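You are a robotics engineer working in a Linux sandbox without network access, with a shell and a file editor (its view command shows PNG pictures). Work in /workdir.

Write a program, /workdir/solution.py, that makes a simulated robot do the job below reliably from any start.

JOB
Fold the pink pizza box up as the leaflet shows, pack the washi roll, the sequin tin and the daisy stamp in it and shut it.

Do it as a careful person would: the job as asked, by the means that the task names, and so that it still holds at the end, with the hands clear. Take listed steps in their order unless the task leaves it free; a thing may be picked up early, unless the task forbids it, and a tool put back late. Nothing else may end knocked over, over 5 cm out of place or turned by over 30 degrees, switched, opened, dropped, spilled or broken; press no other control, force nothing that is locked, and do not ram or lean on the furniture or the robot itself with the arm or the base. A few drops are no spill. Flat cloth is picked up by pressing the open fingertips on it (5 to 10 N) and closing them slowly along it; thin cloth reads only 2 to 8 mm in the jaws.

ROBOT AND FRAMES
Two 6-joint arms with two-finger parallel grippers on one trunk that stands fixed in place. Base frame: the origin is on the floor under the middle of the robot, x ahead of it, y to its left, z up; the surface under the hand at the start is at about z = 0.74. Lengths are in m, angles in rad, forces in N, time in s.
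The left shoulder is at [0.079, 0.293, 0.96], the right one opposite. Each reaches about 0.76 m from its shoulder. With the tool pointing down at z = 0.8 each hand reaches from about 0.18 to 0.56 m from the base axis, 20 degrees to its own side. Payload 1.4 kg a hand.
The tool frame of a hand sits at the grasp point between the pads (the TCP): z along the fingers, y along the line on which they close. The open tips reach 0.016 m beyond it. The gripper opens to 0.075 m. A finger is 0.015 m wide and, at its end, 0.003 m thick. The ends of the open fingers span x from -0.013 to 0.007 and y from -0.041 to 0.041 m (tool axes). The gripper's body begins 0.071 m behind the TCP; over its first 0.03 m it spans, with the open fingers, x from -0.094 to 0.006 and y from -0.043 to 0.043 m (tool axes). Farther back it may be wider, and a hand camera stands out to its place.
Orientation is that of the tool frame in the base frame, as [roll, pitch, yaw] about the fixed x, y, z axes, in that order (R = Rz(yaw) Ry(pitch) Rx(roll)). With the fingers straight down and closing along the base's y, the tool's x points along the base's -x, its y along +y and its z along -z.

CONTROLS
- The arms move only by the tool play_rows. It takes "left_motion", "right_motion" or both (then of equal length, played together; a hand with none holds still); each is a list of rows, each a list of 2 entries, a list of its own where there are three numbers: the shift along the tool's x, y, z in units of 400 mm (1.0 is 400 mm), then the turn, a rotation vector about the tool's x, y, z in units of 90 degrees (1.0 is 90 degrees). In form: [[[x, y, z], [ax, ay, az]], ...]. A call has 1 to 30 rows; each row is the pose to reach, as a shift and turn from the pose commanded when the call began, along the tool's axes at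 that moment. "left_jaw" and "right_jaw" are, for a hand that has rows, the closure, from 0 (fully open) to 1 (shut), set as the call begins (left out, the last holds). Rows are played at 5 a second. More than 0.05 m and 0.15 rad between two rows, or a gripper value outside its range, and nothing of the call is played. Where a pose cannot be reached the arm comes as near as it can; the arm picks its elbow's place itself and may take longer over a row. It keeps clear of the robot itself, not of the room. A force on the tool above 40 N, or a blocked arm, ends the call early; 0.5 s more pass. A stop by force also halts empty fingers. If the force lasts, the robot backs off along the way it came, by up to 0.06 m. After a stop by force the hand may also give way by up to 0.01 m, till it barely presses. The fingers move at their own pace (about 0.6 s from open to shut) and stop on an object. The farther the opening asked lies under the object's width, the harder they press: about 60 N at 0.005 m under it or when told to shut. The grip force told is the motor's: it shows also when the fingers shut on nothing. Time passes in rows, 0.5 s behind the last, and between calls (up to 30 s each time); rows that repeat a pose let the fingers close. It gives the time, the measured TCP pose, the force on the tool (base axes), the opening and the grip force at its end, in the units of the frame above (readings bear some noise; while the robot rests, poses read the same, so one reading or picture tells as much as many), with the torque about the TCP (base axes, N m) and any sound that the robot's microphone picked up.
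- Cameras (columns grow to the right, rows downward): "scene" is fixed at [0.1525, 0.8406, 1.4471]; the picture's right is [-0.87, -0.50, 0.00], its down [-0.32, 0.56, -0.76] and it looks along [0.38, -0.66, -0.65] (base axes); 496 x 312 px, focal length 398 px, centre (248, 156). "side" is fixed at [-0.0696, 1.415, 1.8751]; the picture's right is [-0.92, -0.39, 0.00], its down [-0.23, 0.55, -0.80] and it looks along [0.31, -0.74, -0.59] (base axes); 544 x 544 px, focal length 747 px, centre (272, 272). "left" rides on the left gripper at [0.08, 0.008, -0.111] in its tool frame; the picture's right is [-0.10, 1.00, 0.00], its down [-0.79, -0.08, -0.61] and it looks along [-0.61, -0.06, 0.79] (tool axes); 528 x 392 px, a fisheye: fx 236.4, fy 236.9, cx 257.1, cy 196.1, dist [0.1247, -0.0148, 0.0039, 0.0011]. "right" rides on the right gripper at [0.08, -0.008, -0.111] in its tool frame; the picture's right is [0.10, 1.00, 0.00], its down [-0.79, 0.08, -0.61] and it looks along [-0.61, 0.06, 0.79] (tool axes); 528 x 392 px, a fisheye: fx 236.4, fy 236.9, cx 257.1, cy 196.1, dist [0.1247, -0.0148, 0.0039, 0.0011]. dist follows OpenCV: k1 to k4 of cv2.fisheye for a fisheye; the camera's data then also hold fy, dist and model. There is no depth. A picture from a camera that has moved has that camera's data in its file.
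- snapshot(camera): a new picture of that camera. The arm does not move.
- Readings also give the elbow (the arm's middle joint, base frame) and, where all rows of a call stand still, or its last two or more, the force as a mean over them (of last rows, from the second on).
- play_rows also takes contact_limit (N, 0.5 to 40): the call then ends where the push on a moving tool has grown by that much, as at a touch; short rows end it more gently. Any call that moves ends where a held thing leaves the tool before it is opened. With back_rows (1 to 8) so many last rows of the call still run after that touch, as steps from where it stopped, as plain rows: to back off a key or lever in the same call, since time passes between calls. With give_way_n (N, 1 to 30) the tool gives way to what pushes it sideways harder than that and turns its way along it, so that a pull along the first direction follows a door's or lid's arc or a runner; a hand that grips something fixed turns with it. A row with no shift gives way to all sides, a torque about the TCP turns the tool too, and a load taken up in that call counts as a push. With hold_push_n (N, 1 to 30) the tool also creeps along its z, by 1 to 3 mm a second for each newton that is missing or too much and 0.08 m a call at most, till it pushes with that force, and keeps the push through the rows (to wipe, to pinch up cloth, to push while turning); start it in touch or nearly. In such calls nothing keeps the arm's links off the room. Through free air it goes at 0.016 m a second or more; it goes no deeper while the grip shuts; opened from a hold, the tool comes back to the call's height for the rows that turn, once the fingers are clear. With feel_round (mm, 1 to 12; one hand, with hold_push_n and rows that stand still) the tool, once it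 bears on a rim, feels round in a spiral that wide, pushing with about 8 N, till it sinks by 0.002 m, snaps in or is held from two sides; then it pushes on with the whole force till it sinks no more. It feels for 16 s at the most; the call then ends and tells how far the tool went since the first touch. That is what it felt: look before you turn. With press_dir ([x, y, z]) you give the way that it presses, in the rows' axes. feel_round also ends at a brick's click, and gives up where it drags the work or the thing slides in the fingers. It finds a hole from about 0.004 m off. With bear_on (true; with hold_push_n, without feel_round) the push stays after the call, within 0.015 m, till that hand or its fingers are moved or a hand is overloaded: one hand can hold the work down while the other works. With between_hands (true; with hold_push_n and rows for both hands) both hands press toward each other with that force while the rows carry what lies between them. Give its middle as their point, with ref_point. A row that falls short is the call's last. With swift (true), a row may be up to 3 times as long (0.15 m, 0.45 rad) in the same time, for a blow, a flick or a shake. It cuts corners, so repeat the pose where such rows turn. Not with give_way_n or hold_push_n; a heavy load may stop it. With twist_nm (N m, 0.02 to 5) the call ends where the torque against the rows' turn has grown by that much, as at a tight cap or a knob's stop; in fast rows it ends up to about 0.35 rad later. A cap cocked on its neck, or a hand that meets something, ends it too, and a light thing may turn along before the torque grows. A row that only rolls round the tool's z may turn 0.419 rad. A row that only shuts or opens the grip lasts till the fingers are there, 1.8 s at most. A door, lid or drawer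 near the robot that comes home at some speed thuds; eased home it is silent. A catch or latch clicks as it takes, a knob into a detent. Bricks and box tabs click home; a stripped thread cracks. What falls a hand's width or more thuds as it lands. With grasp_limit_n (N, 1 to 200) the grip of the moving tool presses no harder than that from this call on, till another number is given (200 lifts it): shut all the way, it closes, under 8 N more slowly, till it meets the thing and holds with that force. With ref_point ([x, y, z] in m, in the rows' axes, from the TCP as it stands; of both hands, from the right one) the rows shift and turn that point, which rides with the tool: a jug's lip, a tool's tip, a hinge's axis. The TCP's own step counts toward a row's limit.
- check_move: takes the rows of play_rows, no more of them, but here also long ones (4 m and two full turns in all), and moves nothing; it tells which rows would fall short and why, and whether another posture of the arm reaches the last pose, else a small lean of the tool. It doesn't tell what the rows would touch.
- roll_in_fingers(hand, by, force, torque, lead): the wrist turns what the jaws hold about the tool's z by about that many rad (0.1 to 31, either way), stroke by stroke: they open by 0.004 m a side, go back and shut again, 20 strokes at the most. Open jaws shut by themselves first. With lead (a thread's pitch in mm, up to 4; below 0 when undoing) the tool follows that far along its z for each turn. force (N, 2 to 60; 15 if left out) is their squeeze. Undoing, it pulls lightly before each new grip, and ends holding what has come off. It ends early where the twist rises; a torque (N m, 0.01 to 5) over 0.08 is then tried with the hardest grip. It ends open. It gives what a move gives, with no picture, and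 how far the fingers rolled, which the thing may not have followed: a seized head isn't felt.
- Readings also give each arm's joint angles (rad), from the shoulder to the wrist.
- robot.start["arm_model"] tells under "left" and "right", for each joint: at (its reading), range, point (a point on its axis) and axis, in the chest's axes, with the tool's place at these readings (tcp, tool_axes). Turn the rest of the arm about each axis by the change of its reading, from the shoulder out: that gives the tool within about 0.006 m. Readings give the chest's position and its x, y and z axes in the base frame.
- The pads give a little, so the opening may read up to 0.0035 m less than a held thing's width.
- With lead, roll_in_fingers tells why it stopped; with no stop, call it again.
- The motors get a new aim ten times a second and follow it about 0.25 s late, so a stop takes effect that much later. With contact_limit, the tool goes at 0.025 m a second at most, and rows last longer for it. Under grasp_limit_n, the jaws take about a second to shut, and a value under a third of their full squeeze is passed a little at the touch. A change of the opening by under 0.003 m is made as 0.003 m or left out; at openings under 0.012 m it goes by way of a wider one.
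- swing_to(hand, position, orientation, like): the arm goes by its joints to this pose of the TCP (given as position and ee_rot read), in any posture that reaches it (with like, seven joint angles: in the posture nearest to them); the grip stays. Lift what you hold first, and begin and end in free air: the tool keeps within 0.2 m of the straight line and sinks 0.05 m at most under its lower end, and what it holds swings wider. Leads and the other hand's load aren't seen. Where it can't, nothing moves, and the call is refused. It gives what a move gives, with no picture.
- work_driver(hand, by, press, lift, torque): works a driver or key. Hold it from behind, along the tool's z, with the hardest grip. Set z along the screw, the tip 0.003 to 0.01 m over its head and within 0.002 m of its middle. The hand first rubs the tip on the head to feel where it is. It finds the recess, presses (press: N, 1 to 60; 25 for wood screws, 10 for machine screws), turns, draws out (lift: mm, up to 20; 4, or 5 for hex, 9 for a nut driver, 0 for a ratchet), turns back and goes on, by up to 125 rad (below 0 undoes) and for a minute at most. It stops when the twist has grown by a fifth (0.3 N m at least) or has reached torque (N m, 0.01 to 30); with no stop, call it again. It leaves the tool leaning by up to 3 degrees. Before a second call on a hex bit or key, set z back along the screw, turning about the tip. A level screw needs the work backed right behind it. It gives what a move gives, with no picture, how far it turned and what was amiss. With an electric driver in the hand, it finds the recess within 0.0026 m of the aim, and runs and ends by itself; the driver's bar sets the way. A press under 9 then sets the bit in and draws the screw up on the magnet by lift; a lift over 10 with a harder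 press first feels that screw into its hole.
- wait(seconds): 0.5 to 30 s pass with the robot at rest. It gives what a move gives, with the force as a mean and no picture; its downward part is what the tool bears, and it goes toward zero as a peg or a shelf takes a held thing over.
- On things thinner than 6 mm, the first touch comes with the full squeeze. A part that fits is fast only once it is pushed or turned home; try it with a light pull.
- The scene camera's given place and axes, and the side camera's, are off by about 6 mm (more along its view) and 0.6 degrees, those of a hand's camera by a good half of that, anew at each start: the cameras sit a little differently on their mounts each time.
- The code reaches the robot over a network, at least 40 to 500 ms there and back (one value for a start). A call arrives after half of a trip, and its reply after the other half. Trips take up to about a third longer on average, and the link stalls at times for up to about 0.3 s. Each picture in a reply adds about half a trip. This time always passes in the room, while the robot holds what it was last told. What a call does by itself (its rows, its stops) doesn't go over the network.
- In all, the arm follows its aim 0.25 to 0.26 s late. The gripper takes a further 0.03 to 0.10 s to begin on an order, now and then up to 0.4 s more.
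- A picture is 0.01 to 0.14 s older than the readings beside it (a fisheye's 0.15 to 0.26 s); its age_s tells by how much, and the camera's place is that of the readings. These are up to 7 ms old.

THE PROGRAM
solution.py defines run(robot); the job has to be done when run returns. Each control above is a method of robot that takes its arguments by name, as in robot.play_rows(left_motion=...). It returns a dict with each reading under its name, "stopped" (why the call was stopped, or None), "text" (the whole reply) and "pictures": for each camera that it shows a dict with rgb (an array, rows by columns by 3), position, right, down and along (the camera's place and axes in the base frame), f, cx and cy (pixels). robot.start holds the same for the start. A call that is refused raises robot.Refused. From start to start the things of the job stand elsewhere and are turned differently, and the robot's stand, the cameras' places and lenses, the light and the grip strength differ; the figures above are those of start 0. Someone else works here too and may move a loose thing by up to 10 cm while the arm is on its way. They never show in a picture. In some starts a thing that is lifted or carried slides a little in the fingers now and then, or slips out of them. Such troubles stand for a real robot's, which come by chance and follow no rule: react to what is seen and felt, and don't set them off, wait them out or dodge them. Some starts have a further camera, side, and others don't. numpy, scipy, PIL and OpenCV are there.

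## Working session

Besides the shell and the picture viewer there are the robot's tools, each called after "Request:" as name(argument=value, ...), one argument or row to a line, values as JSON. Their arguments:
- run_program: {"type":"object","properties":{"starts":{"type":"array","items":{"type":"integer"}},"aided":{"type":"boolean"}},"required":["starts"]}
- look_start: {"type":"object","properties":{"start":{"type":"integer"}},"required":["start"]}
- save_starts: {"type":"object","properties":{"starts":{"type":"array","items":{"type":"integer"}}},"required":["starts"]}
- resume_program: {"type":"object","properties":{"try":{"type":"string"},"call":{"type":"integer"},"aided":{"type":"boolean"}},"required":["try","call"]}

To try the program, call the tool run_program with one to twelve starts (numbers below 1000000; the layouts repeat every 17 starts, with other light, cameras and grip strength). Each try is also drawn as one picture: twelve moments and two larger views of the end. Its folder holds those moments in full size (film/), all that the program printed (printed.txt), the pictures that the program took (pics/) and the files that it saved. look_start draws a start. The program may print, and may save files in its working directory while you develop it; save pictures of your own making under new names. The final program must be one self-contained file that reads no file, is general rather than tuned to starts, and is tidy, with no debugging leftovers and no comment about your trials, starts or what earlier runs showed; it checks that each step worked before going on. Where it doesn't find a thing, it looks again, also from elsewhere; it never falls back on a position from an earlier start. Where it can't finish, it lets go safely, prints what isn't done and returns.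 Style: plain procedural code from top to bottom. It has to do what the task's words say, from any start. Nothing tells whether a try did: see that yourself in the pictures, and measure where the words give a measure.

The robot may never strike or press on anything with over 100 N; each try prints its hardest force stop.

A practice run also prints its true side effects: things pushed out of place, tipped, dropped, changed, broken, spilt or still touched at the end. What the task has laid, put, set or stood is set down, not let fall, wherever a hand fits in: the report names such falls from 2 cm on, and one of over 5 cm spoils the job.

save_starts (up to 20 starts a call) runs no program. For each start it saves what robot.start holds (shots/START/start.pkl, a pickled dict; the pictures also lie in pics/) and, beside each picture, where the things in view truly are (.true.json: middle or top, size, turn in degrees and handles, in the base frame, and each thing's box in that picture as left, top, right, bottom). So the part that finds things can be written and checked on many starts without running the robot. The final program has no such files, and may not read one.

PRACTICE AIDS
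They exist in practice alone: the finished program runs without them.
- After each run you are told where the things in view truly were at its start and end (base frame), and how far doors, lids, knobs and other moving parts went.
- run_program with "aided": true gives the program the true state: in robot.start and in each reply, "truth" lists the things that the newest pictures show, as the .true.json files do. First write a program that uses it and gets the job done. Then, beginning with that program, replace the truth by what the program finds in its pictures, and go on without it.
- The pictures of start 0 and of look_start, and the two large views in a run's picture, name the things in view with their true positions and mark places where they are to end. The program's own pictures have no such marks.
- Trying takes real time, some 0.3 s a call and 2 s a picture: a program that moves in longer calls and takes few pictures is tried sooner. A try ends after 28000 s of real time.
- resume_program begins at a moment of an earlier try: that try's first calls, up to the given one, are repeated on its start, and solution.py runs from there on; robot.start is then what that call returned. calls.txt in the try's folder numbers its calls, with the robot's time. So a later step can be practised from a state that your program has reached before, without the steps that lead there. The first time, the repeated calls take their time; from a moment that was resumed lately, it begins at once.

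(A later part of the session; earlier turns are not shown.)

Request:
run_program(
  starts=[87,88,89,90,91,92,93,94,95,96,97,98],
  aided=false,
)

```text
start 87: the program ran to its end; ended at 1318 s after 493 calls; force stops 0; side effects: none; picture: runs/118_start87/film.png
truly, at the start (base frame, m): pink pizza box middle [0.424, 0.111, 0.741], turned 28.0 degrees; washi roll middle [0.486, -0.208, 0.752], turned 128.0 degrees; pink pizza box inside top [0.423, 0.112, 0.743], turned 28.0 degrees; sequin tin middle [0.414, -0.234, 0.752], turned 140.0 degrees; daisy stamp middle [0.37, -0.294, 0.753], turned 120.0 degrees; pink pizza box left side middle [0.335, 0.064, 0.741], turned to -0.0 degrees (shut 90.0, open 0.0); pink pizza box left back ear middle [0.292, 0.146, 0.741], turned to 0.0 degrees (shut 90.0, open 0.0); pink pizza box left front ear middle [0.379, -0.02, 0.741], turned to -0.0 degrees (shut 90.0, open 0.0); pink pizza box left lid wing middle [0.258, 0.232, 0.741], turned to 0.0 degrees (shut 90.0, open 0.0); pink pizza box back wall middle [0.38, 0.193, 0.741], turned to -0.0 degrees (shut 90.0, open 0.0); goods tray middle [0.422, -0.243, 0.746], turned 128.0 degrees; pink pizza box front wall middle [0.467, 0.028, 0.741], turned to -0.0 degrees (shut 90.0, open 0.0); pink pizza box wall top middle [0.48, 0.004, 0.741], turned to -0.0 degrees (shut 90.0, open 0.0); pink pizza box lid middle [0.339, 0.271, 0.741], turned to 0.0 degrees (shut 90.0, open 0.0); pink pizza box inner wall middle [0.492, -0.02, 0.741], turned to 0.0 degrees (shut 90.0, open 0.0); pink pizza box right side middle [0.513, 0.157, 0.741], turned to -0.0 degrees (shut 90.0, open 0.0)
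truly, at the end (base frame, m): pink pizza box middle [0.421, 0.169, 0.741], turned 9.0 degrees; washi roll middle [0.411, 0.202, 0.751], turned -146.0 degrees; pink pizza box inside top [0.421, 0.171, 0.743], turned 9.0 degrees; sequin tin middle [0.394, 0.157, 0.751], turned -115.0 degrees; daisy stamp middle [0.451, 0.162, 0.752], turned 175.0 degrees; pink pizza box left front ear middle [0.384, 0.097, 0.766], turned to 89.6 degrees (shut 90.0, open 0.0); pink pizza box left back ear middle [0.362, 0.226, 0.766], turned to 89.6 degrees (shut 90.0, open 0.0); pink pizza box back wall middle [0.41, 0.237, 0.766], turned to 89.9 degrees (shut 90.0, open 0.0); pink pizza box wall top middle [0.431, 0.104, 0.79], turned to 87.0 degrees (shut 90.0, open 0.0); pink pizza box front wall middle [0.432, 0.1, 0.766], turned to 89.4 degrees (shut 90.0, open 0.0); pink pizza box inner wall middle [0.431, 0.108, 0.766], turned to 92.1 degrees (shut 90.0, open 0.0); pink pizza box lid flap middle [0.43, 0.111, 0.767], turned to 88.9 degrees (shut 90.0, open 0.0); pink pizza box left side middle [0.345, 0.157, 0.766], turned to 89.3 degrees (shut 90.0, open 0.0); pink pizza box left lid wing middle [0.349, 0.16, 0.77], turned to 88.9 degrees (shut 90.0, open 0.0); pink pizza box lid middle [0.42, 0.174, 0.788], turned to 91.2 degrees (shut 90.0, open 0.0); pink pizza box right front ear middle [0.478, 0.111, 0.766], turned to 89.6 degrees (shut 90.0, open 0.0)
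truly, parts that move: pink pizza box left side turns from 90 (shut) to 0 (open) degrees: -0 at the start, -0.1 to 141.4 on the way, 89.3 at the end; pink pizza box left back ear turns from 90 (shut) to 0 (open) degrees: 0 at the start, -10.9 to 147.8 on the way, 89.6 at the end; pink pizza box left front ear turns from 90 (shut) to 0 (open) degrees: -0 at the start, -10.6 to 148.6 on the way, 89.6 at the end; pink pizza box left lid wing turns from 90 (shut) to 0 (open) degrees: 0 at the start, -1.5 to 151.1 on the way, 88.9 at the end; pink pizza box back wall turns from 90 (shut) to 0 (open) degrees: -0 at the start, -1.3 to 90.5 on the way, 89.9 at the end; pink pizza box front wall turns from 90 (shut) to 0 (open) degrees: -0 at the start, -0.2 to 91.1 on the way, 89.4 at the end; pink pizza box wall top turns from 90 (shut) to 0 (open) degrees: -0 at the start, -0.3 to 97.6 on the way, 87 at the end; pink pizza box lid turns from 90 (shut) to 0 (open) degrees: 0 at the start, -1.2 to 91.2 on the way, 91.2 at the end

start 88: the program ran to its end; ended at 1271 s after 463 calls; force stops 0; side effects: none; picture: runs/118_start88/film.png
truly, at the start (base frame, m): pink pizza box middle [0.443, 0.106, 0.741], turned -74.0 degrees; washi roll middle [0.613, -0.11, 0.752], turned -172.0 degrees; pink pizza box inside top [0.444, 0.106, 0.743], turned -74.0 degrees; sequin tin middle [0.599, -0.185, 0.752], turned -160.0 degrees; daisy stamp middle [0.629, -0.253, 0.753], turned -180.0 degrees; pink pizza box inner wall middle [0.3, 0.066, 0.741], turned to -0.0 degrees (shut 90.0, open 0.0); pink pizza box wall top middle [0.326, 0.073, 0.741], turned to -0.0 degrees (shut 90.0, open 0.0); pink pizza box front wall middle [0.353, 0.081, 0.741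], turned to -0.0 degrees (shut 90.0, open 0.0); pink pizza box right front ear middle [0.378, -0.017, 0.741], turned to -0.0 degrees (shut 90.0, open 0.0); pink pizza box left front ear middle [0.324, 0.177, 0.741], turned to -0.0 degrees (shut 90.0, open 0.0); pink pizza box right side middle [0.469, 0.009, 0.741], turned to -0.0 degrees (shut 90.0, open 0.0); pink pizza box left side middle [0.416, 0.203, 0.741], turned to -0.0 degrees (shut 90.0, open 0.0); goods tray middle [0.611, -0.183, 0.746], turned -172.0 degrees; pink pizza box back wall middle [0.532, 0.131, 0.741], turned to -0.0 degrees (shut 90.0, open 0.0); pink pizza box right back ear middle [0.559, 0.034, 0.741], turned to 0.0 degrees (shut 90.0, open 0.0); pink pizza box left back ear middle [0.505, 0.227, 0.741], turned to 0.0 degrees (shut 90.0, open 0.0)
truly, at the end (base frame, m): pink pizza box middle [0.418, 0.173, 0.741], turned 9.0 degrees; washi roll middle [0.404, 0.209, 0.751], turned -97.0 degrees; sequin tin middle [0.388, 0.163, 0.751], turned -56.0 degrees; daisy stamp middle [0.455, 0.157, 0.752], turned 174.0 degrees; pink pizza box left back ear middle [0.358, 0.23, 0.766], turned to 89.6 degrees (shut 90.0, open 0.0); pink pizza box back wall middle [0.407, 0.241, 0.766], turned to 89.8 degrees (shut 90.0, open 0.0); pink pizza box wall top middle [0.428, 0.108, 0.79], turned to 86.1 degrees (shut 90.0, open 0.0); pink pizza box front wall middle [0.429, 0.104, 0.766], turned to 89.4 degrees (shut 90.0, open 0.0); pink pizza box inner wall middle [0.428, 0.111, 0.766], turned to 93.0 degrees (shut 90.0, open 0.0); pink pizza box right back ear middle [0.457, 0.246, 0.766], turned to 89.6 degrees (shut 90.0, open 0.0); pink pizza box lid flap middle [0.427, 0.115, 0.768], turned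 to 89.0 degrees (shut 90.0, open 0.0); pink pizza box left side middle [0.342, 0.16, 0.766], turned to 89.3 degrees (shut 90.0, open 0.0); pink pizza box left lid wing middle [0.346, 0.164, 0.77], turned to 89.0 degrees (shut 90.0, open 0.0); pink pizza box lid middle [0.417, 0.178, 0.788], turned to 91.1 degrees (shut 90.0, open 0.0); pink pizza box right side middle [0.494, 0.185, 0.766], turned to 89.3 degrees (shut 90.0, open 0.0); goods tray middle [0.611, -0.182, 0.746], turned -172.0 degrees
truly, parts that move: pink pizza box inner wall turns from 90 (shut) to 0 (open) degrees: -0 at the start, -0 to 109.1 on the way, 93 at the end; pink pizza box wall top turns from 90 (shut) to 0 (open) degrees: -0 at the start, -0.3 to 97.9 on the way, 86.1 at the end; pink pizza box front wall turns from 90 (shut) to 0 (open) degrees: -0 at the start, -1 to 91.8 on the way, 89.4 at the end; pink pizza box right front ear turns from 90 (shut) to 0 (open) degrees: -0 at the start, -11.5 to 148.4 on the way, 89.6 at the end; pink pizza box left front ear turns from 90 (shut) to 0 (open) degrees: -0 at the start, -12.3 to 147.9 on the way, 89.6 at the end; pink pizza box right side turns from 90 (shut) to 0 (open) degrees: -0 at the start, -0 to 141.8 on the way, 89.3 at the end; pink pizza box left side turns from 90 (shut) to 0 (open) degrees: -0 at the start, -0 to 142.2 on the way, 89.3 at the end; pink pizza box back wall turns from 90 (shut) to 0 (open) degrees: -0 at the start, -1 to 90.5 on the way, 89.8 at the end
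Tried to pack the washi roll, but a move ended early (stopped in row 7 (right hand): the held thing left the tool; the commanded pose is now the measured one).

start 89: the program ran to its end; ended at 1240 s after 450 calls; force stops 0; side effects: none; picture: runs/118_start89/film.png
truly, at the start (base frame, m): pink pizza box middle [0.273, 0.241, 0.741], turned -45.0 degrees; washi roll middle [0.293, -0.051, 0.752], turned -103.0 degrees; pink pizza box inside top [0.274, 0.243, 0.743], turned -45.0 degrees; sequin tin middle [0.357, -0.091, 0.752], turned -91.0 degrees; daisy stamp middle [0.432, -0.088, 0.753], turned -111.0 degrees; pink pizza box back wall middle [0.339, 0.307, 0.741], turned to -0.0 degrees (shut 90.0, open 0.0); pink pizza box left side middle [0.202, 0.313, 0.741], turned to -0.0 degrees (shut 90.0, open 0.0); goods tray middle [0.36, -0.079, 0.746], turned -103.0 degrees; pink pizza box left back ear middle [0.268, 0.378, 0.741], turned to 0.0 degrees (shut 90.0, open 0.0); pink pizza box right side middle [0.344, 0.17, 0.741], turned to -0.0 degrees (shut 90.0, open 0.0); pink pizza box right back ear middle [0.41, 0.236, 0.741], turned to 0.0 degrees (shut 90.0, open 0.0); pink pizza box front wall middle [0.207, 0.176, 0.741], turned to -0.0 degrees (shut 90.0, open 0.0); pink pizza box right front ear middle [0.277, 0.103, 0.741], turned to -0.0 degrees (shut 90.0, open 0.0); pink pizza box lid middle [0.401, 0.37, 0.741], turned to 0.0 degrees (shut 90.0, open 0.0); pink pizza box wall top middle [0.188, 0.156, 0.741], turned to -0.0 degrees (shut 90.0, open 0.0); pink pizza box left front ear middle [0.135, 0.245, 0.741], turned to -0.0 degrees (shut 90.0, open 0.0)
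truly, at the end (base frame, m): pink pizza box middle [0.42, 0.172, 0.741], turned 9.0 degrees; washi roll middle [0.411, 0.211, 0.751], turned -56.0 degrees; pink pizza box inside top [0.42, 0.173, 0.743], turned 9.0 degrees; sequin tin middle [0.39, 0.167, 0.751], turned -11.0 degrees; daisy stamp middle [0.451, 0.167, 0.752], turned 174.0 degrees; goods tray middle [0.364, -0.08, 0.746], turned -103.0 degrees; pink pizza box left back ear middle [0.361, 0.229, 0.766], turned to 89.6 degrees (shut 90.0, open 0.0); pink pizza box left front ear middle [0.383, 0.099, 0.766], turned to 89.6 degrees (shut 90.0, open 0.0); pink pizza box back wall middle [0.409, 0.24, 0.766], turned to 89.9 degrees (shut 90.0, open 0.0); pink pizza box wall top middle [0.43, 0.106, 0.79], turned to 86.6 degrees (shut 90.0, open 0.0); pink pizza box front wall middle [0.431, 0.103, 0.766], turned to 89.4 degrees (shut 90.0, open 0.0); pink pizza box inner wall middle [0.43, 0.11, 0.766], turned to 92.5 degrees (shut 90.0, open 0.0); pink pizza box lid flap middle [0.429, 0.114, 0.768], turned to 89.1 degrees (shut 90.0, open 0.0); pink pizza box left side middle [0.344, 0.16, 0.766], turned to 89.3 degrees (shut 90.0, open 0.0); pink pizza box left lid wing middle [0.348, 0.163, 0.77], turned to 88.9 degrees (shut 90.0, open 0.0); pink pizza box lid middle [0.419, 0.177, 0.788], turned to 91.1 degrees (shut 90.0, open 0.0)
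truly, parts that move: pink pizza box back wall turns from 90 (shut) to 0 (open) degrees: -0 at the start, -0.9 to 90.5 on the way, 89.9 at the end; pink pizza box left side turns from 90 (shut) to 0 (open) degrees: -0 at the start, -0 to 142 on the way, 89.3 at the end; pink pizza box left back ear turns from 90 (shut) to 0 (open) degrees: 0 at the start, -12.1 to 148 on the way, 89.6 at the end; pink pizza box right side turns from 90 (shut) to 0 (open) degrees: -0 at the start, -0 to 142.5 on the way, 89.3 at the end; pink pizza box right back ear turns from 90 (shut) to 0 (open) degrees: 0 at the start, -13.3 to 148.4 on the way, 89.6 at the end; pink pizza box front wall turns from 90 (shut) to 0 (open) degrees: -0 at the start, -0.1 to 90.9 on the way, 89.4 at the end; pink pizza box right front ear turns from 90 (shut) to 0 (open) degrees: -0 at the start, -13 to 147.8 on the way, 89.6 at the end; pink pizza box lid turns from 90 (shut) to 0 (open) degrees: 0 at the start, -0.9 to 91.1 on the way, 91.1 at the end

start 90: the program ran to its end; ended at 1371 s after 475 calls; force stops 0; side effects: none; picture: runs/118_start90/film.png
truly, at the start (base frame, m): pink pizza box middle [0.51, 0.081, 0.741], turned -46.0 degrees; washi roll middle [0.491, -0.198, 0.752], turned -138.0 degrees; pink pizza box inside top [0.511, 0.082, 0.743], turned -46.0 degrees; sequin tin middle [0.522, -0.267, 0.752], turned -126.0 degrees; daisy stamp middle [0.586, -0.307, 0.753], turned -146.0 degrees; pink pizza box left front ear middle [0.372, 0.088, 0.741], turned to -0.0 degrees (shut 90.0, open 0.0); pink pizza box inner wall middle [0.403, -0.021, 0.741], turned to 0.0 degrees (shut 90.0, open 0.0); pink pizza box wall top middle [0.423, -0.002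, 0.741], turned to -0.0 degrees (shut 90.0, open 0.0); pink pizza box front wall middle [0.443, 0.017, 0.741], turned to -0.0 degrees (shut 90.0, open 0.0); pink pizza box left side middle [0.441, 0.154, 0.741], turned to -0.0 degrees (shut 90.0, open 0.0); goods tray middle [0.531, -0.259, 0.746], turned -138.0 degrees; pink pizza box right front ear middle [0.511, -0.057, 0.741], turned to -0.0 degrees (shut 90.0, open 0.0); pink pizza box left back ear middle [0.508, 0.218, 0.741], turned to 0.0 degrees (shut 90.0, open 0.0); pink pizza box back wall middle [0.578, 0.145, 0.741], turned to -0.0 degrees (shut 90.0, open 0.0); pink pizza box right side middle [0.58, 0.008, 0.741], turned to -0.0 degrees (shut 90.0, open 0.0); pink pizza box right back ear middle [0.647, 0.072, 0.741], turned to 0.0 degrees (shut 90.0, open 0.0)
truly, at the end (base frame, m): pink pizza box middle [0.416, 0.173, 0.741], turned 9.0 degrees; sequin tin middle [0.394, 0.158, 0.751], turned -15.0 degrees; daisy stamp middle [0.445, 0.167, 0.752], turned 174.0 degrees; pink pizza box left back ear middle [0.356, 0.23, 0.766], turned to 89.6 degrees (shut 90.0, open 0.0); pink pizza box left front ear middle [0.38, 0.101, 0.766], turned to 89.6 degrees (shut 90.0, open 0.0); pink pizza box back wall middle [0.405, 0.242, 0.766], turned to 89.9 degrees (shut 90.0, open 0.0); pink pizza box wall top middle [0.427, 0.108, 0.79], turned to 87.6 degrees (shut 90.0, open 0.0); pink pizza box front wall middle [0.427, 0.105, 0.766], turned to 89.4 degrees (shut 90.0, open 0.0); pink pizza box inner wall middle [0.426, 0.112, 0.766], turned to 91.6 degrees (shut 90.0, open 0.0); pink pizza box lid flap middle [0.426, 0.115, 0.768], turned to 89.0 degrees (shut 90.0, open 0.0); pink pizza box left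 side middle [0.34, 0.161, 0.766], turned to 89.3 degrees (shut 90.0, open 0.0); pink pizza box lid middle [0.415, 0.178, 0.788], turned to 91.2 degrees (shut 90.0, open 0.0); pink pizza box left lid wing middle [0.344, 0.164, 0.77], turned to 88.5 degrees (shut 90.0, open 0.0); pink pizza box right front ear middle [0.474, 0.116, 0.766], turned to 89.6 degrees (shut 90.0, open 0.0); pink pizza box right lid wing middle [0.487, 0.188, 0.77], turned to 90.3 degrees (shut 90.0, open 0.0); pink pizza box right side middle [0.492, 0.186, 0.766], turned to 89.3 degrees (shut 90.0, open 0.0)
truly, parts that move: pink pizza box left front ear turns from 90 (shut) to 0 (open) degrees: -0 at the start, -11.6 to 148.7 on the way, 89.6 at the end; pink pizza box inner wall turns from 90 (shut) to 0 (open) degrees: 0 at the start, 0 to 106.4 on the way, 91.6 at the end; pink pizza box wall top turns from 90 (shut) to 0 (open) degrees: -0 at the start, -0.3 to 97.2 on the way, 87.6 at the end; pink pizza box front wall turns from 90 (shut) to 0 (open) degrees: -0 at the start, -0.1 to 91.3 on the way, 89.4 at the end; pink pizza box left side turns from 90 (shut) to 0 (open) degrees: -0 at the start, -0.1 to 141.9 on the way, 89.3 at the end; pink pizza box right front ear turns from 90 (shut) to 0 (open) degrees: -0 at the start, -11.6 to 147.8 on the way, 89.6 at the end; pink pizza box left back ear turns from 90 (shut) to 0 (open) degrees: 0 at the start, -11.8 to 148 on the way, 89.6 at the end; pink pizza box back wall turns from 90 (shut) to 0 (open) degrees: -0 at the start, -0.8 to 90.6 on the way, 89.9 at the end

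start 91: the program ran to its end; ended at 1237 s after 450 calls; force stops 0; side effects: none; picture: runs/118_start91/film.png
truly, at the start (base frame, m): pink pizza box middle [0.466, 0.123, 0.741], turned -88.0 degrees; washi roll middle [0.392, -0.301, 0.752], turned -34.0 degrees; pink pizza box inside top [0.467, 0.123, 0.743], turned -88.0 degrees; sequin tin middle [0.453, -0.255, 0.752], turned -22.0 degrees; daisy stamp middle [0.477, -0.185, 0.753], turned -42.0 degrees; goods tray middle [0.443, -0.249, 0.746], turned -34.0 degrees; pink pizza box inner wall middle [0.318, 0.117, 0.741], turned to 0.0 degrees (shut 90.0, open 0.0); pink pizza box wall top middle [0.345, 0.118, 0.741], turned to -0.0 degrees (shut 90.0, open 0.0); pink pizza box right front ear middle [0.375, 0.019, 0.741], turned to -0.0 degrees (shut 90.0, open 0.0); pink pizza box front wall middle [0.373, 0.119, 0.741], turned to -0.0 degrees (shut 90.0, open 0.0); pink pizza box right side middle [0.47, 0.023, 0.741], turned to -0.0 degrees (shut 90.0, open 0.0); pink pizza box left front ear middle [0.367, 0.22, 0.741], turned to -0.0 degrees (shut 90.0, open 0.0); pink pizza box left side middle [0.462, 0.224, 0.741], turned to -0.0 degrees (shut 90.0, open 0.0); pink pizza box right back ear middle [0.563, 0.027, 0.741], turned to 0.0 degrees (shut 90.0, open 0.0); pink pizza box back wall middle [0.559, 0.127, 0.741], turned to -0.0 degrees (shut 90.0, open 0.0); pink pizza box left back ear middle [0.554, 0.228, 0.741], turned to 0.0 degrees (shut 90.0, open 0.0)
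truly, at the end (base frame, m): pink pizza box middle [0.42, 0.175, 0.741], turned 9.0 degrees; washi roll middle [0.411, 0.216, 0.751], turned 66.0 degrees; sequin tin middle [0.392, 0.172, 0.751], turned 88.0 degrees; daisy stamp middle [0.454, 0.169, 0.752], turned -6.0 degrees; pink pizza box left back ear middle [0.361, 0.232, 0.766], turned to 89.6 degrees (shut 90.0, open 0.0); pink pizza box left front ear middle [0.384, 0.102, 0.766], turned to 89.6 degrees (shut 90.0, open 0.0); pink pizza box back wall middle [0.409, 0.243, 0.766], turned to 89.9 degrees (shut 90.0, open 0.0); pink pizza box wall top middle [0.431, 0.109, 0.79], turned to 86.8 degrees (shut 90.0, open 0.0); pink pizza box front wall middle [0.431, 0.106, 0.766], turned to 89.4 degrees (shut 90.0, open 0.0); pink pizza box right back ear middle [0.459, 0.248, 0.766], turned to 89.6 degrees (shut 90.0, open 0.0); pink pizza box inner wall middle [0.43, 0.113, 0.766], turned to 92.3 degrees (shut 90.0, open 0.0); pink pizza box lid flap middle [0.43, 0.117, 0.767], turned to 88.6 degrees (shut 90.0, open 0.0); pink pizza box lid middle [0.42, 0.18, 0.788], turned to 91.6 degrees (shut 90.0, open 0.0); pink pizza box left side middle [0.345, 0.162, 0.766], turned to 89.3 degrees (shut 90.0, open 0.0); pink pizza box left lid wing middle [0.348, 0.166, 0.77], turned to 88.5 degrees (shut 90.0, open 0.0); pink pizza box right front ear middle [0.478, 0.117, 0.766], turned to 89.6 degrees (shut 90.0, open 0.0)
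truly, parts that move: pink pizza box inner wall turns from 90 (shut) to 0 (open) degrees: 0 at the start, 0 to 106.9 on the way, 92.3 at the end; pink pizza box wall top turns from 90 (shut) to 0 (open) degrees: -0 at the start, -0.2 to 97.5 on the way, 86.8 at the end; pink pizza box right front ear turns from 90 (shut) to 0 (open) degrees: -0 at the start, -14.1 to 147.6 on the way, 89.6 at the end; pink pizza box front wall turns from 90 (shut) to 0 (open) degrees: -0 at the start, -0.1 to 91 on the way, 89.4 at the end; pink pizza box right side turns from 90 (shut) to 0 (open) degrees: -0 at the start, -0 to 143.1 on the way, 89.3 at the end; pink pizza box left front ear turns from 90 (shut) to 0 (open) degrees: -0 at the start, -12.8 to 148.8 on the way, 89.6 at the end; pink pizza box left side turns from 90 (shut) to 0 (open) degrees: -0 at the start, -0.1 to 142.4 on the way, 89.3 at the end; pink pizza box right back ear turns from 90 (shut) to 0 (open) degrees: 0 at the start, -14.4 to 148.8 on the way, 89.6 at the end

start 92: the program ran to its end; ended at 1179 s after 442 calls; force stops 0; side effects: none; picture: runs/118_start92/film.png
truly, at the start (base frame, m): pink pizza box middle [0.383, 0.184, 0.741], turned -71.0 degrees; washi roll middle [0.404, -0.13, 0.752], turned 86.0 degrees; pink pizza box inside top [0.384, 0.185, 0.743], turned -71.0 degrees; sequin tin middle [0.334, -0.101, 0.752], turned 98.0 degrees; daisy stamp middle [0.26, -0.116, 0.753], turned 78.0 degrees; goods tray middle [0.333, -0.113, 0.746], turned 86.0 degrees; pink pizza box front wall middle [0.294, 0.153, 0.741], turned to -0.0 degrees (shut 90.0, open 0.0); pink pizza box wall top middle [0.269, 0.144, 0.741], turned to -0.0 degrees (shut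 90.0, open 0.0); pink pizza box inner wall middle [0.243, 0.136, 0.741], turned to 0.0 degrees (shut 90.0, open 0.0); pink pizza box right front ear middle [0.326, 0.058, 0.741], turned to -0.0 degrees (shut 90.0, open 0.0); pink pizza box left front ear middle [0.26, 0.248, 0.741], turned to -0.0 degrees (shut 90.0, open 0.0); pink pizza box right side middle [0.416, 0.089, 0.741], turned to -0.0 degrees (shut 90.0, open 0.0); pink pizza box left side middle [0.349, 0.279, 0.741], turned to -0.0 degrees (shut 90.0, open 0.0); pink pizza box back wall middle [0.471, 0.215, 0.741], turned to -0.0 degrees (shut 90.0, open 0.0); pink pizza box right back ear middle [0.503, 0.12, 0.741], turned to 0.0 degrees (shut 90.0, open 0.0); pink pizza box left back ear middle [0.437, 0.309, 0.741], turned to 0.0 degrees (shut 90.0, open 0.0)
truly, at the end (base frame, m): pink pizza box middle [0.417, 0.17, 0.741], turned 9.0 degrees; washi roll middle [0.408, 0.208, 0.751], turned 159.0 degrees; pink pizza box inside top [0.417, 0.172, 0.743], turned 9.0 degrees; sequin tin middle [0.391, 0.16, 0.751], turned 177.0 degrees; daisy stamp middle [0.449, 0.162, 0.752], turned -7.0 degrees; goods tray middle [0.333, -0.113, 0.746], turned 86.0 degrees; pink pizza box left back ear middle [0.358, 0.228, 0.766], turned to 89.6 degrees (shut 90.0, open 0.0); pink pizza box left front ear middle [0.38, 0.098, 0.766], turned to 89.6 degrees (shut 90.0, open 0.0); pink pizza box back wall middle [0.407, 0.238, 0.766], turned to 89.9 degrees (shut 90.0, open 0.0); pink pizza box wall top middle [0.427, 0.105, 0.79], turned to 86.8 degrees (shut 90.0, open 0.0); pink pizza box front wall middle [0.427, 0.101, 0.766], turned to 89.4 degrees (shut 90.0, open 0.0); pink pizza box right back ear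 middle [0.456, 0.243, 0.766], turned to 89.6 degrees (shut 90.0, open 0.0); pink pizza box inner wall middle [0.426, 0.108, 0.766], turned to 92.3 degrees (shut 90.0, open 0.0); pink pizza box lid flap middle [0.426, 0.112, 0.767], turned to 88.8 degrees (shut 90.0, open 0.0); pink pizza box left side middle [0.341, 0.158, 0.766], turned to 89.3 degrees (shut 90.0, open 0.0); pink pizza box left lid wing middle [0.345, 0.161, 0.77], turned to 88.9 degrees (shut 90.0, open 0.0)
truly, parts that move: pink pizza box front wall turns from 90 (shut) to 0 (open) degrees: -0 at the start, -0.3 to 90.9 on the way, 89.4 at the end; pink pizza box wall top turns from 90 (shut) to 0 (open) degrees: -0 at the start, -0.2 to 97.4 on the way, 86.8 at the end; pink pizza box inner wall turns from 90 (shut) to 0 (open) degrees: 0 at the start, 0 to 107.2 on the way, 92.3 at the end; pink pizza box right front ear turns from 90 (shut) to 0 (open) degrees: -0 at the start, -12.7 to 147.6 on the way, 89.6 at the end; pink pizza box left front ear turns from 90 (shut) to 0 (open) degrees: -0 at the start, -11.8 to 148.2 on the way, 89.6 at the end; pink pizza box right side turns from 90 (shut) to 0 (open) degrees: -0 at the start, -0 to 142.4 on the way, 89.3 at the end; pink pizza box left side turns from 90 (shut) to 0 (open) degrees: -0 at the start, -0 to 142 on the way, 89.3 at the end; pink pizza box back wall turns from 90 (shut) to 0 (open) degrees: -0 at the start, -0.9 to 90.6 on the way, 89.9 at the end

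start 93: the program ran to its end; ended at 1188 s after 439 calls; force stops 0; side effects: none; picture: runs/118_start93/film.png
truly, at the start (base frame, m): pink pizza box middle [0.38, 0.124, 0.741], turned -89.0 degrees; washi roll middle [0.336, -0.255, 0.752], turned -18.0 degrees; pink pizza box inside top [0.382, 0.124, 0.743], turned -89.0 degrees; sequin tin middle [0.381, -0.194, 0.752], turned -6.0 degrees; daisy stamp middle [0.384, -0.119, 0.753], turned -26.0 degrees; pink pizza box right front ear middle [0.288, 0.021, 0.741], turned to -0.0 degrees (shut 90.0, open 0.0); goods tray middle [0.37, -0.19, 0.746], turned -18.0 degrees; pink pizza box wall top middle [0.26, 0.121, 0.741], turned to -0.0 degrees (shut 90.0, open 0.0); pink pizza box front wall middle [0.287, 0.122, 0.741], turned to -0.0 degrees (shut 90.0, open 0.0); pink pizza box inner wall middle [0.233, 0.121, 0.741], turned to 0.0 degrees (shut 90.0, open 0.0); pink pizza box right side middle [0.383, 0.023, 0.741], turned to -0.0 degrees (shut 90.0, open 0.0); pink pizza box left front ear middle [0.283, 0.222, 0.741], turned to -0.0 degrees (shut 90.0, open 0.0); pink pizza box left side middle [0.378, 0.224, 0.741], turned to -0.0 degrees (shut 90.0, open 0.0); pink pizza box right back ear middle [0.475, 0.025, 0.741], turned to 0.0 degrees (shut 90.0, open 0.0); pink pizza box back wall middle [0.474, 0.126, 0.741], turned to -0.0 degrees (shut 90.0, open 0.0); pink pizza box left back ear middle [0.471, 0.226, 0.741], turned to 0.0 degrees (shut 90.0, open 0.0)
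truly, at the end (base frame, m): pink pizza box middle [0.422, 0.173, 0.741], turned 9.0 degrees; washi roll middle [0.408, 0.213, 0.751], turned 41.0 degrees; pink pizza box inside top [0.421, 0.174, 0.743], turned 9.0 degrees; sequin tin middle [0.391, 0.172, 0.751], turned 92.0 degrees; daisy stamp middle [0.453, 0.167, 0.752], turned -5.0 degrees; pink pizza box left back ear middle [0.362, 0.23, 0.766], turned to 89.6 degrees (shut 90.0, open 0.0); pink pizza box left front ear middle [0.386, 0.1, 0.766], turned to 89.6 degrees (shut 90.0, open 0.0); pink pizza box back wall middle [0.41, 0.241, 0.766], turned to 89.9 degrees (shut 90.0, open 0.0); pink pizza box wall top middle [0.432, 0.108, 0.79], turned to 86.5 degrees (shut 90.0, open 0.0); pink pizza box front wall middle [0.433, 0.104, 0.766], turned to 89.4 degrees (shut 90.0, open 0.0); pink pizza box inner wall middle [0.432, 0.111, 0.766], turned to 92.6 degrees (shut 90.0, open 0.0); pink pizza box right back ear middle [0.46, 0.246, 0.766], turned to 89.6 degrees (shut 90.0, open 0.0); pink pizza box lid flap middle [0.431, 0.115, 0.768], turned to 89.0 degrees (shut 90.0, open 0.0); goods tray middle [0.372, -0.194, 0.746], turned -18.0 degrees; pink pizza box left side middle [0.346, 0.16, 0.766], turned to 89.3 degrees (shut 90.0, open 0.0); pink pizza box left lid wing middle [0.35, 0.163, 0.77], turned to 88.4 degrees (shut 90.0, open 0.0)
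truly, parts that move: pink pizza box right front ear turns from 90 (shut) to 0 (open) degrees: -0 at the start, -12.7 to 148 on the way, 89.6 at the end; pink pizza box wall top turns from 90 (shut) to 0 (open) degrees: -0 at the start, -0.3 to 97.4 on the way, 86.5 at the end; pink pizza box front wall turns from 90 (shut) to 0 (open) degrees: -0 at the start, -1.2 to 91.1 on the way, 89.4 at the end; pink pizza box inner wall turns from 90 (shut) to 0 (open) degrees: 0 at the start, 0 to 107.4 on the way, 92.6 at the end; pink pizza box right side turns from 90 (shut) to 0 (open) degrees: -0 at the start, -0 to 142.4 on the way, 89.3 at the end; pink pizza box left front ear turns from 90 (shut) to 0 (open) degrees: -0 at the start, -11.8 to 148.4 on the way, 89.6 at the end; pink pizza box left side turns from 90 (shut) to 0 (open) degrees: -0 at the start, -0 to 142 on the way, 89.3 at the end; pink pizza box right back ear turns from 90 (shut) to 0 (open) degrees: 0 at the start, -13 to 148.4 on the way, 89.6 at the end

start 94: the program ran to its end; ended at 1241 s after 463 calls; force stops 0; side effects: none; picture: runs/118_start94/film.png
truly, at the start (base frame, m): pink pizza box middle [0.398, 0.118, 0.741], turned -132.0 degrees; washi roll middle [0.24, -0.28, 0.752], turned -53.0 degrees; pink pizza box inside top [0.4, 0.117, 0.743], turned -132.0 degrees; sequin tin middle [0.312, -0.256, 0.752], turned -41.0 degrees; daisy stamp middle [0.358, -0.197, 0.753], turned -61.0 degrees; goods tray middle [0.305, -0.247, 0.746], turned -53.0 degrees; pink pizza box right side middle [0.331, 0.043, 0.741], turned to -0.0 degrees (shut 90.0, open 0.0); pink pizza box right front ear middle [0.261, 0.106, 0.741], turned to -0.0 degrees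 (shut 90.0, open 0.0); pink pizza box right back ear middle [0.401, -0.019, 0.741], turned to 0.0 degrees (shut 90.0, open 0.0); pink pizza box front wall middle [0.329, 0.18, 0.741], turned to -0.0 degrees (shut 90.0, open 0.0); pink pizza box wall top middle [0.308, 0.198, 0.741], turned to -0.0 degrees (shut 90.0, open 0.0); pink pizza box right lid wing middle [0.476, -0.072, 0.741], turned to 0.0 degrees (shut 90.0, open 0.0); pink pizza box inner wall middle [0.288, 0.216, 0.741], turned to 0.0 degrees (shut 90.0, open 0.0); pink pizza box back wall middle [0.468, 0.056, 0.741], turned to -0.0 degrees (shut 90.0, open 0.0); pink pizza box left side middle [0.466, 0.193, 0.741], turned to -0.0 degrees (shut 90.0, open 0.0); pink pizza box left front ear middle [0.395, 0.256, 0.741], turned to -0.0 degrees (shut 90.0, open 0.0)
truly, at the end (base frame, m): pink pizza box middle [0.417, 0.177, 0.741], turned 9.0 degrees; washi roll middle [0.404, 0.218, 0.751], turned -33.0 degrees; pink pizza box inside top [0.416, 0.179, 0.743], turned 9.0 degrees; sequin tin middle [0.386, 0.173, 0.751], turned 18.0 degrees; daisy stamp middle [0.445, 0.172, 0.752], turned -5.0 degrees; pink pizza box left back ear middle [0.357, 0.235, 0.766], turned to 89.4 degrees (shut 90.0, open 0.0); pink pizza box back wall middle [0.406, 0.247, 0.766], turned to 87.3 degrees (shut 90.0, open 0.0); pink pizza box left front ear middle [0.38, 0.105, 0.766], turned to 89.6 degrees (shut 90.0, open 0.0); pink pizza box wall top middle [0.427, 0.112, 0.79], turned to 86.4 degrees (shut 90.0, open 0.0); pink pizza box front wall middle [0.427, 0.109, 0.766], turned to 89.4 degrees (shut 90.0, open 0.0); pink pizza box right back ear middle [0.456, 0.25, 0.766], turned to 89.4 degrees (shut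 90.0, open 0.0); pink pizza box inner wall middle [0.426, 0.116, 0.766], turned to 92.7 degrees (shut 90.0, open 0.0); pink pizza box lid flap middle [0.426, 0.12, 0.771], turned to 87.2 degrees (shut 90.0, open 0.0); pink pizza box lid middle [0.416, 0.185, 0.79], turned to 92.3 degrees (shut 90.0, open 0.0); pink pizza box left lid wing middle [0.345, 0.17, 0.772], turned to 89.2 degrees (shut 90.0, open 0.0); pink pizza box left side middle [0.341, 0.166, 0.766], turned to 89.2 degrees (shut 90.0, open 0.0)
truly, parts that move: pink pizza box right side turns from 90 (shut) to 0 (open) degrees: -0 at the start, -0 to 142.9 on the way, 89.2 at the end; pink pizza box right front ear turns from 90 (shut) to 0 (open) degrees: -0 at the start, -13.8 to 147.7 on the way, 89.6 at the end; pink pizza box right back ear turns from 90 (shut) to 0 (open) degrees: 0 at the start, -14.1 to 148.3 on the way, 89.4 at the end; pink pizza box front wall turns from 90 (shut) to 0 (open) degrees: -0 at the start, -0.7 to 91 on the way, 89.4 at the end; pink pizza box wall top turns from 90 (shut) to 0 (open) degrees: -0 at the start, -0.3 to 97.6 on the way, 86.4 at the end; pink pizza box right lid wing turns from 90 (shut) to 0 (open) degrees: 0 at the start, 0 to 151.1 on the way, 89.3 at the end; pink pizza box inner wall turns from 90 (shut) to 0 (open) degrees: 0 at the start, 0 to 109.1 on the way, 92.7 at the end; pink pizza box back wall turns from 90 (shut) to 0 (open) degrees: -0 at the start, -2.1 to 90.6 on the way, 87.3 at the end

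start 95: the program ran to its end; ended at 402 s after 166 calls; force stops 1, the hardest at 40 N; side effects: none; picture: runs/118_start95/film.png
truly, at the start (base frame, m): pink pizza box middle [0.415, 0.132, 0.741], turned -28.0 degrees; washi roll middle [0.412, -0.124, 0.752], turned -61.0 degrees; pink pizza box inside top [0.416, 0.134, 0.743], turned -28.0 degrees; sequin tin middle [0.487, -0.111, 0.752], turned -49.0 degrees; daisy stamp middle [0.54, -0.058, 0.753], turned -69.0 degrees; pink pizza box left side middle [0.326, 0.179, 0.741], turned to -0.0 degrees (shut 90.0, open 0.0); pink pizza box left front ear middle [0.282, 0.095, 0.741], turned to -0.0 degrees (shut 90.0, open 0.0); pink pizza box front wall middle [0.372, 0.05, 0.741], turned to -0.0 degrees (shut 90.0, open 0.0); pink pizza box wall top middle [0.36, 0.026, 0.741], turned to -0.0 degrees (shut 90.0, open 0.0); pink pizza box left back ear middle [0.369, 0.261, 0.741], turned to 0.0 degrees (shut 90.0, open 0.0); pink pizza box inner wall middle [0.347, 0.002, 0.741], turned to 0.0 degrees (shut 90.0, open 0.0); pink pizza box back wall middle [0.459, 0.215, 0.741], turned to -0.0 degrees (shut 90.0, open 0.0); pink pizza box right side middle [0.505, 0.086, 0.741], turned to -0.0 degrees (shut 90.0, open 0.0); pink pizza box right front ear middle [0.461, 0.002, 0.741], turned to -0.0 degrees (shut 90.0, open 0.0); pink pizza box left lid wing middle [0.421, 0.337, 0.741], turned to 0.0 degrees (shut 90.0, open 0.0); pink pizza box right back ear middle [0.547, 0.168, 0.741], turned to 0.0 degrees (shut 90.0, open 0.0)
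truly, at the end (base frame, m): pink pizza box middle [0.334, 0.21, 0.741], turned -86.0 degrees; washi roll middle [0.412, -0.124, 0.752], turned -61.0 degrees; pink pizza box inside top [0.335, 0.21, 0.743], turned -86.0 degrees; sequin tin middle [0.487, -0.111, 0.752], turned -49.0 degrees; daisy stamp middle [0.54, -0.058, 0.753], turned -69.0 degrees; pink pizza box left side middle [0.326, 0.31, 0.742], turned to 0.9 degrees (shut 90.0, open 0.0); pink pizza box left front ear middle [0.231, 0.303, 0.742], turned to 0.2 degrees (shut 90.0, open 0.0); pink pizza box left back ear middle [0.418, 0.317, 0.742], turned to 0.2 degrees (shut 90.0, open 0.0); pink pizza box left lid wing middle [0.51, 0.314, 0.742], turned to 0.2 degrees (shut 90.0, open 0.0); goods tray middle [0.481, -0.1, 0.746], turned -61.0 degrees; pink pizza box front wall middle [0.241, 0.203, 0.742], turned to 0.7 degrees (shut 90.0, open 0.0); pink pizza box wall top middle [0.213, 0.201, 0.742], turned to -0.0 degrees (shut 90.0, open 0.0); pink pizza box back wall middle [0.427, 0.217, 0.741], turned to 0.0 degrees (shut 90.0, open 0.0); pink pizza box inner wall middle [0.186, 0.199, 0.742], turned to -0.0 degrees (shut 90.0, open 0.0); pink pizza box lid middle [0.514, 0.224, 0.741], turned to -0.0 degrees (shut 90.0, open 0.0); pink pizza box right side middle [0.341, 0.11, 0.741], turned to -0.0 degrees (shut 90.0, open 0.0)
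truly, parts that move: pink pizza box left side turns from 90 (shut) to 0 (open) degrees: -0 at the start, -0.1 to 1.6 on the way, 0.9 at the end; pink pizza box left front ear turns from 90 (shut) to 0 (open) degrees: -0 at the start, -0 to 0.3 on the way, 0.2 at the end; pink pizza box front wall turns from 90 (shut) to 0 (open) degrees: -0 at the start, -0 to 0.7 on the way, 0.7 at the end; pink pizza box wall top turns from 90 (shut) to 0 (open) degrees: -0 at the start, -0 to -0 on the way, -0 at the end; pink pizza box left back ear turns from 90 (shut) to 0 (open) degrees: 0 at the start, 0 to 0.2 on the way, 0.2 at the end; pink pizza box inner wall turns from 90 (shut) to 0 (open) degrees: 0 at the start, 0 to 0 on the way, -0 at the end; pink pizza box back wall turns from 90 (shut) to 0 (open) degrees: -0 at the start, -0.1 to 1.4 on the way, 0 at the end; pink pizza box right side turns from 90 (shut) to 0 (open) degrees: -0 at the start, -0 to 4.2 on the way, -0 at the end
Tried to fold the left side up, but a move ended early (left hand out of reach, approached as far as the arm can: row 23 (row 23: the arm would meet the robot's body; short by 0.004 m and 0.052 rad)).
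Tried to fold the left side up, but a move ended early (left hand out of reach, approached as far as the arm can: row 24 (row 24: the arm would meet the robot's body; short by 0.005 m and 0.087 rad)).
Tried to fold the left side up, but a move ended early (left hand out of reach, approached as far as the arm can: row 24 (row 24: the arm would meet the robot's body; short by 0.007 m and 0.105 rad)).
Tried to fold the left side up, but a move ended early (left hand out of reach, approached as far as the arm can: row 18 (row 18: the arm would meet the robot's body; short by 0.002 m and 0.105 rad)).
Not done: fold the left side up; fold the right side up; fold the left front ear in; fold the right front ear in; fold the left back ear in; fold the right back ear in; fold the front wall up; roll the inner wall over; fold the back wall up; fold the left wing in; fold the right wing in; fold the flap in; pack the washi roll; pack the sequin tin; pack the daisy stamp; shut the lid.

start 96: the program ran to its end; ended at 1233 s after 451 calls; force stops 0; side effects: none; picture: runs/118_start96/film.png
truly, at the start (base frame, m): pink pizza box middle [0.447, 0.184, 0.741], turned -52.0 degrees; washi roll middle [0.481, -0.12, 0.752], turned 68.0 degrees; pink pizza box inside top [0.448, 0.185, 0.743], turned -52.0 degrees; sequin tin middle [0.423, -0.071, 0.752], turned 80.0 degrees; daisy stamp middle [0.349, -0.062, 0.753], turned 60.0 degrees; goods tray middle [0.419, -0.082, 0.746], turned 68.0 degrees; pink pizza box inner wall middle [0.33, 0.094, 0.741], turned to 0.0 degrees (shut 90.0, open 0.0); pink pizza box wall top middle [0.351, 0.11, 0.741], turned to -0.0 degrees (shut 90.0, open 0.0); pink pizza box front wall middle [0.373, 0.127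, 0.741], turned to -0.0 degrees (shut 90.0, open 0.0); pink pizza box left front ear middle [0.31, 0.206, 0.741], turned to -0.0 degrees (shut 90.0, open 0.0); pink pizza box right front ear middle [0.433, 0.047, 0.741], turned to -0.0 degrees (shut 90.0, open 0.0); pink pizza box left side middle [0.385, 0.264, 0.741], turned to -0.0 degrees (shut 90.0, open 0.0); pink pizza box right side middle [0.508, 0.105, 0.741], turned to -0.0 degrees (shut 90.0, open 0.0); pink pizza box back wall middle [0.52, 0.241, 0.741], turned to -0.0 degrees (shut 90.0, open 0.0); pink pizza box left back ear middle [0.458, 0.321, 0.741], turned to 0.0 degrees (shut 90.0, open 0.0); pink pizza box right back ear middle [0.581, 0.162, 0.741], turned to 0.0 degrees (shut 90.0, open 0.0)
truly, at the end (base frame, m): pink pizza box middle [0.41, 0.174, 0.741], turned 10.0 degrees; washi roll middle [0.399, 0.212, 0.751], turned 162.0 degrees; pink pizza box inside top [0.41, 0.176, 0.743], turned 10.0 degrees; sequin tin middle [0.386, 0.16, 0.751], turned 164.0 degrees; daisy stamp middle [0.441, 0.167, 0.752], turned -5.0 degrees; pink pizza box left back ear middle [0.35, 0.231, 0.766], turned to 89.6 degrees (shut 90.0, open 0.0); goods tray middle [0.419, -0.081, 0.746], turned 68.0 degrees; pink pizza box left front ear middle [0.374, 0.102, 0.766], turned to 89.6 degrees (shut 90.0, open 0.0); pink pizza box back wall middle [0.399, 0.243, 0.766], turned to 89.7 degrees (shut 90.0, open 0.0); pink pizza box wall top middle [0.421, 0.109, 0.79], turned to 87.5 degrees (shut 90.0, open 0.0); pink pizza box front wall middle [0.422, 0.106, 0.766], turned to 89.4 degrees (shut 90.0, open 0.0); pink pizza box inner wall middle [0.42, 0.113, 0.766], turned to 91.6 degrees (shut 90.0,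 open 0.0); pink pizza box lid flap middle [0.42, 0.117, 0.769], turned to 89.2 degrees (shut 90.0, open 0.0); pink pizza box right back ear middle [0.448, 0.248, 0.766], turned to 89.6 degrees (shut 90.0, open 0.0); pink pizza box left side middle [0.334, 0.162, 0.766], turned to 89.2 degrees (shut 90.0, open 0.0); pink pizza box left lid wing middle [0.338, 0.165, 0.771], turned to 88.3 degrees (shut 90.0, open 0.0)
truly, parts that move: pink pizza box inner wall turns from 90 (shut) to 0 (open) degrees: 0 at the start, 0 to 107.2 on the way, 91.6 at the end; pink pizza box wall top turns from 90 (shut) to 0 (open) degrees: -0 at the start, -0.3 to 97.2 on the way, 87.5 at the end; pink pizza box front wall turns from 90 (shut) to 0 (open) degrees: -0 at the start, -0 to 91.4 on the way, 89.4 at the end; pink pizza box left front ear turns from 90 (shut) to 0 (open) degrees: -0 at the start, -11 to 148.2 on the way, 89.6 at the end; pink pizza box right front ear turns from 90 (shut) to 0 (open) degrees: -0 at the start, -9.9 to 147.9 on the way, 89.6 at the end; pink pizza box left side turns from 90 (shut) to 0 (open) degrees: -0 at the start, -0 to 141.6 on the way, 89.2 at the end; pink pizza box right side turns from 90 (shut) to 0 (open) degrees: -0 at the start, -0.1 to 141.1 on the way, 89.2 at the end; pink pizza box back wall turns from 90 (shut) to 0 (open) degrees: -0 at the start, -1.1 to 90.5 on the way, 89.7 at the end

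start 97: the program ran to its end; ended at 1347 s after 483 calls; force stops 0; side effects: none; picture: runs/118_start97/film.png
truly, at the start (base frame, m): pink pizza box middle [0.477, 0.243, 0.741], turned 16.0 degrees; washi roll middle [0.566, -0.067, 0.752], turned 75.0 degrees; pink pizza box inside top [0.476, 0.244, 0.743], turned 16.0 degrees; sequin tin middle [0.503, -0.025, 0.752], turned 87.0 degrees; daisy stamp middle [0.428, -0.026, 0.753], turned 67.0 degrees; pink pizza box left side middle [0.38, 0.215, 0.741], turned to -0.0 degrees (shut 90.0, open 0.0); pink pizza box left back ear middle [0.355, 0.304, 0.741], turned to 0.0 degrees (shut 90.0, open 0.0); pink pizza box left front ear middle [0.407, 0.124, 0.741], turned to -0.0 degrees (shut 90.0, open 0.0); goods tray middle [0.5, -0.037, 0.746], turned 75.0 degrees; pink pizza box front wall middle [0.503, 0.153, 0.741], turned to -0.0 degrees (shut 90.0, open 0.0); pink pizza box back wall middle [0.451, 0.332, 0.741], turned to -0.0 degrees (shut 90.0, open 0.0); pink pizza box wall top middle [0.51, 0.127, 0.741], turned to -0.0 degrees (shut 90.0, open 0.0); pink pizza box left lid wing middle [0.339, 0.395, 0.741], turned to 0.0 degrees (shut 90.0, open 0.0); pink pizza box inner wall middle [0.518, 0.101, 0.741], turned to 0.0 degrees (shut 90.0, open 0.0); pink pizza box lid middle [0.427, 0.417, 0.741], turned to 0.0 degrees (shut 90.0, open 0.0); pink pizza box right side middle [0.574, 0.271, 0.741], turned to -0.0 degrees (shut 90.0, open 0.0)
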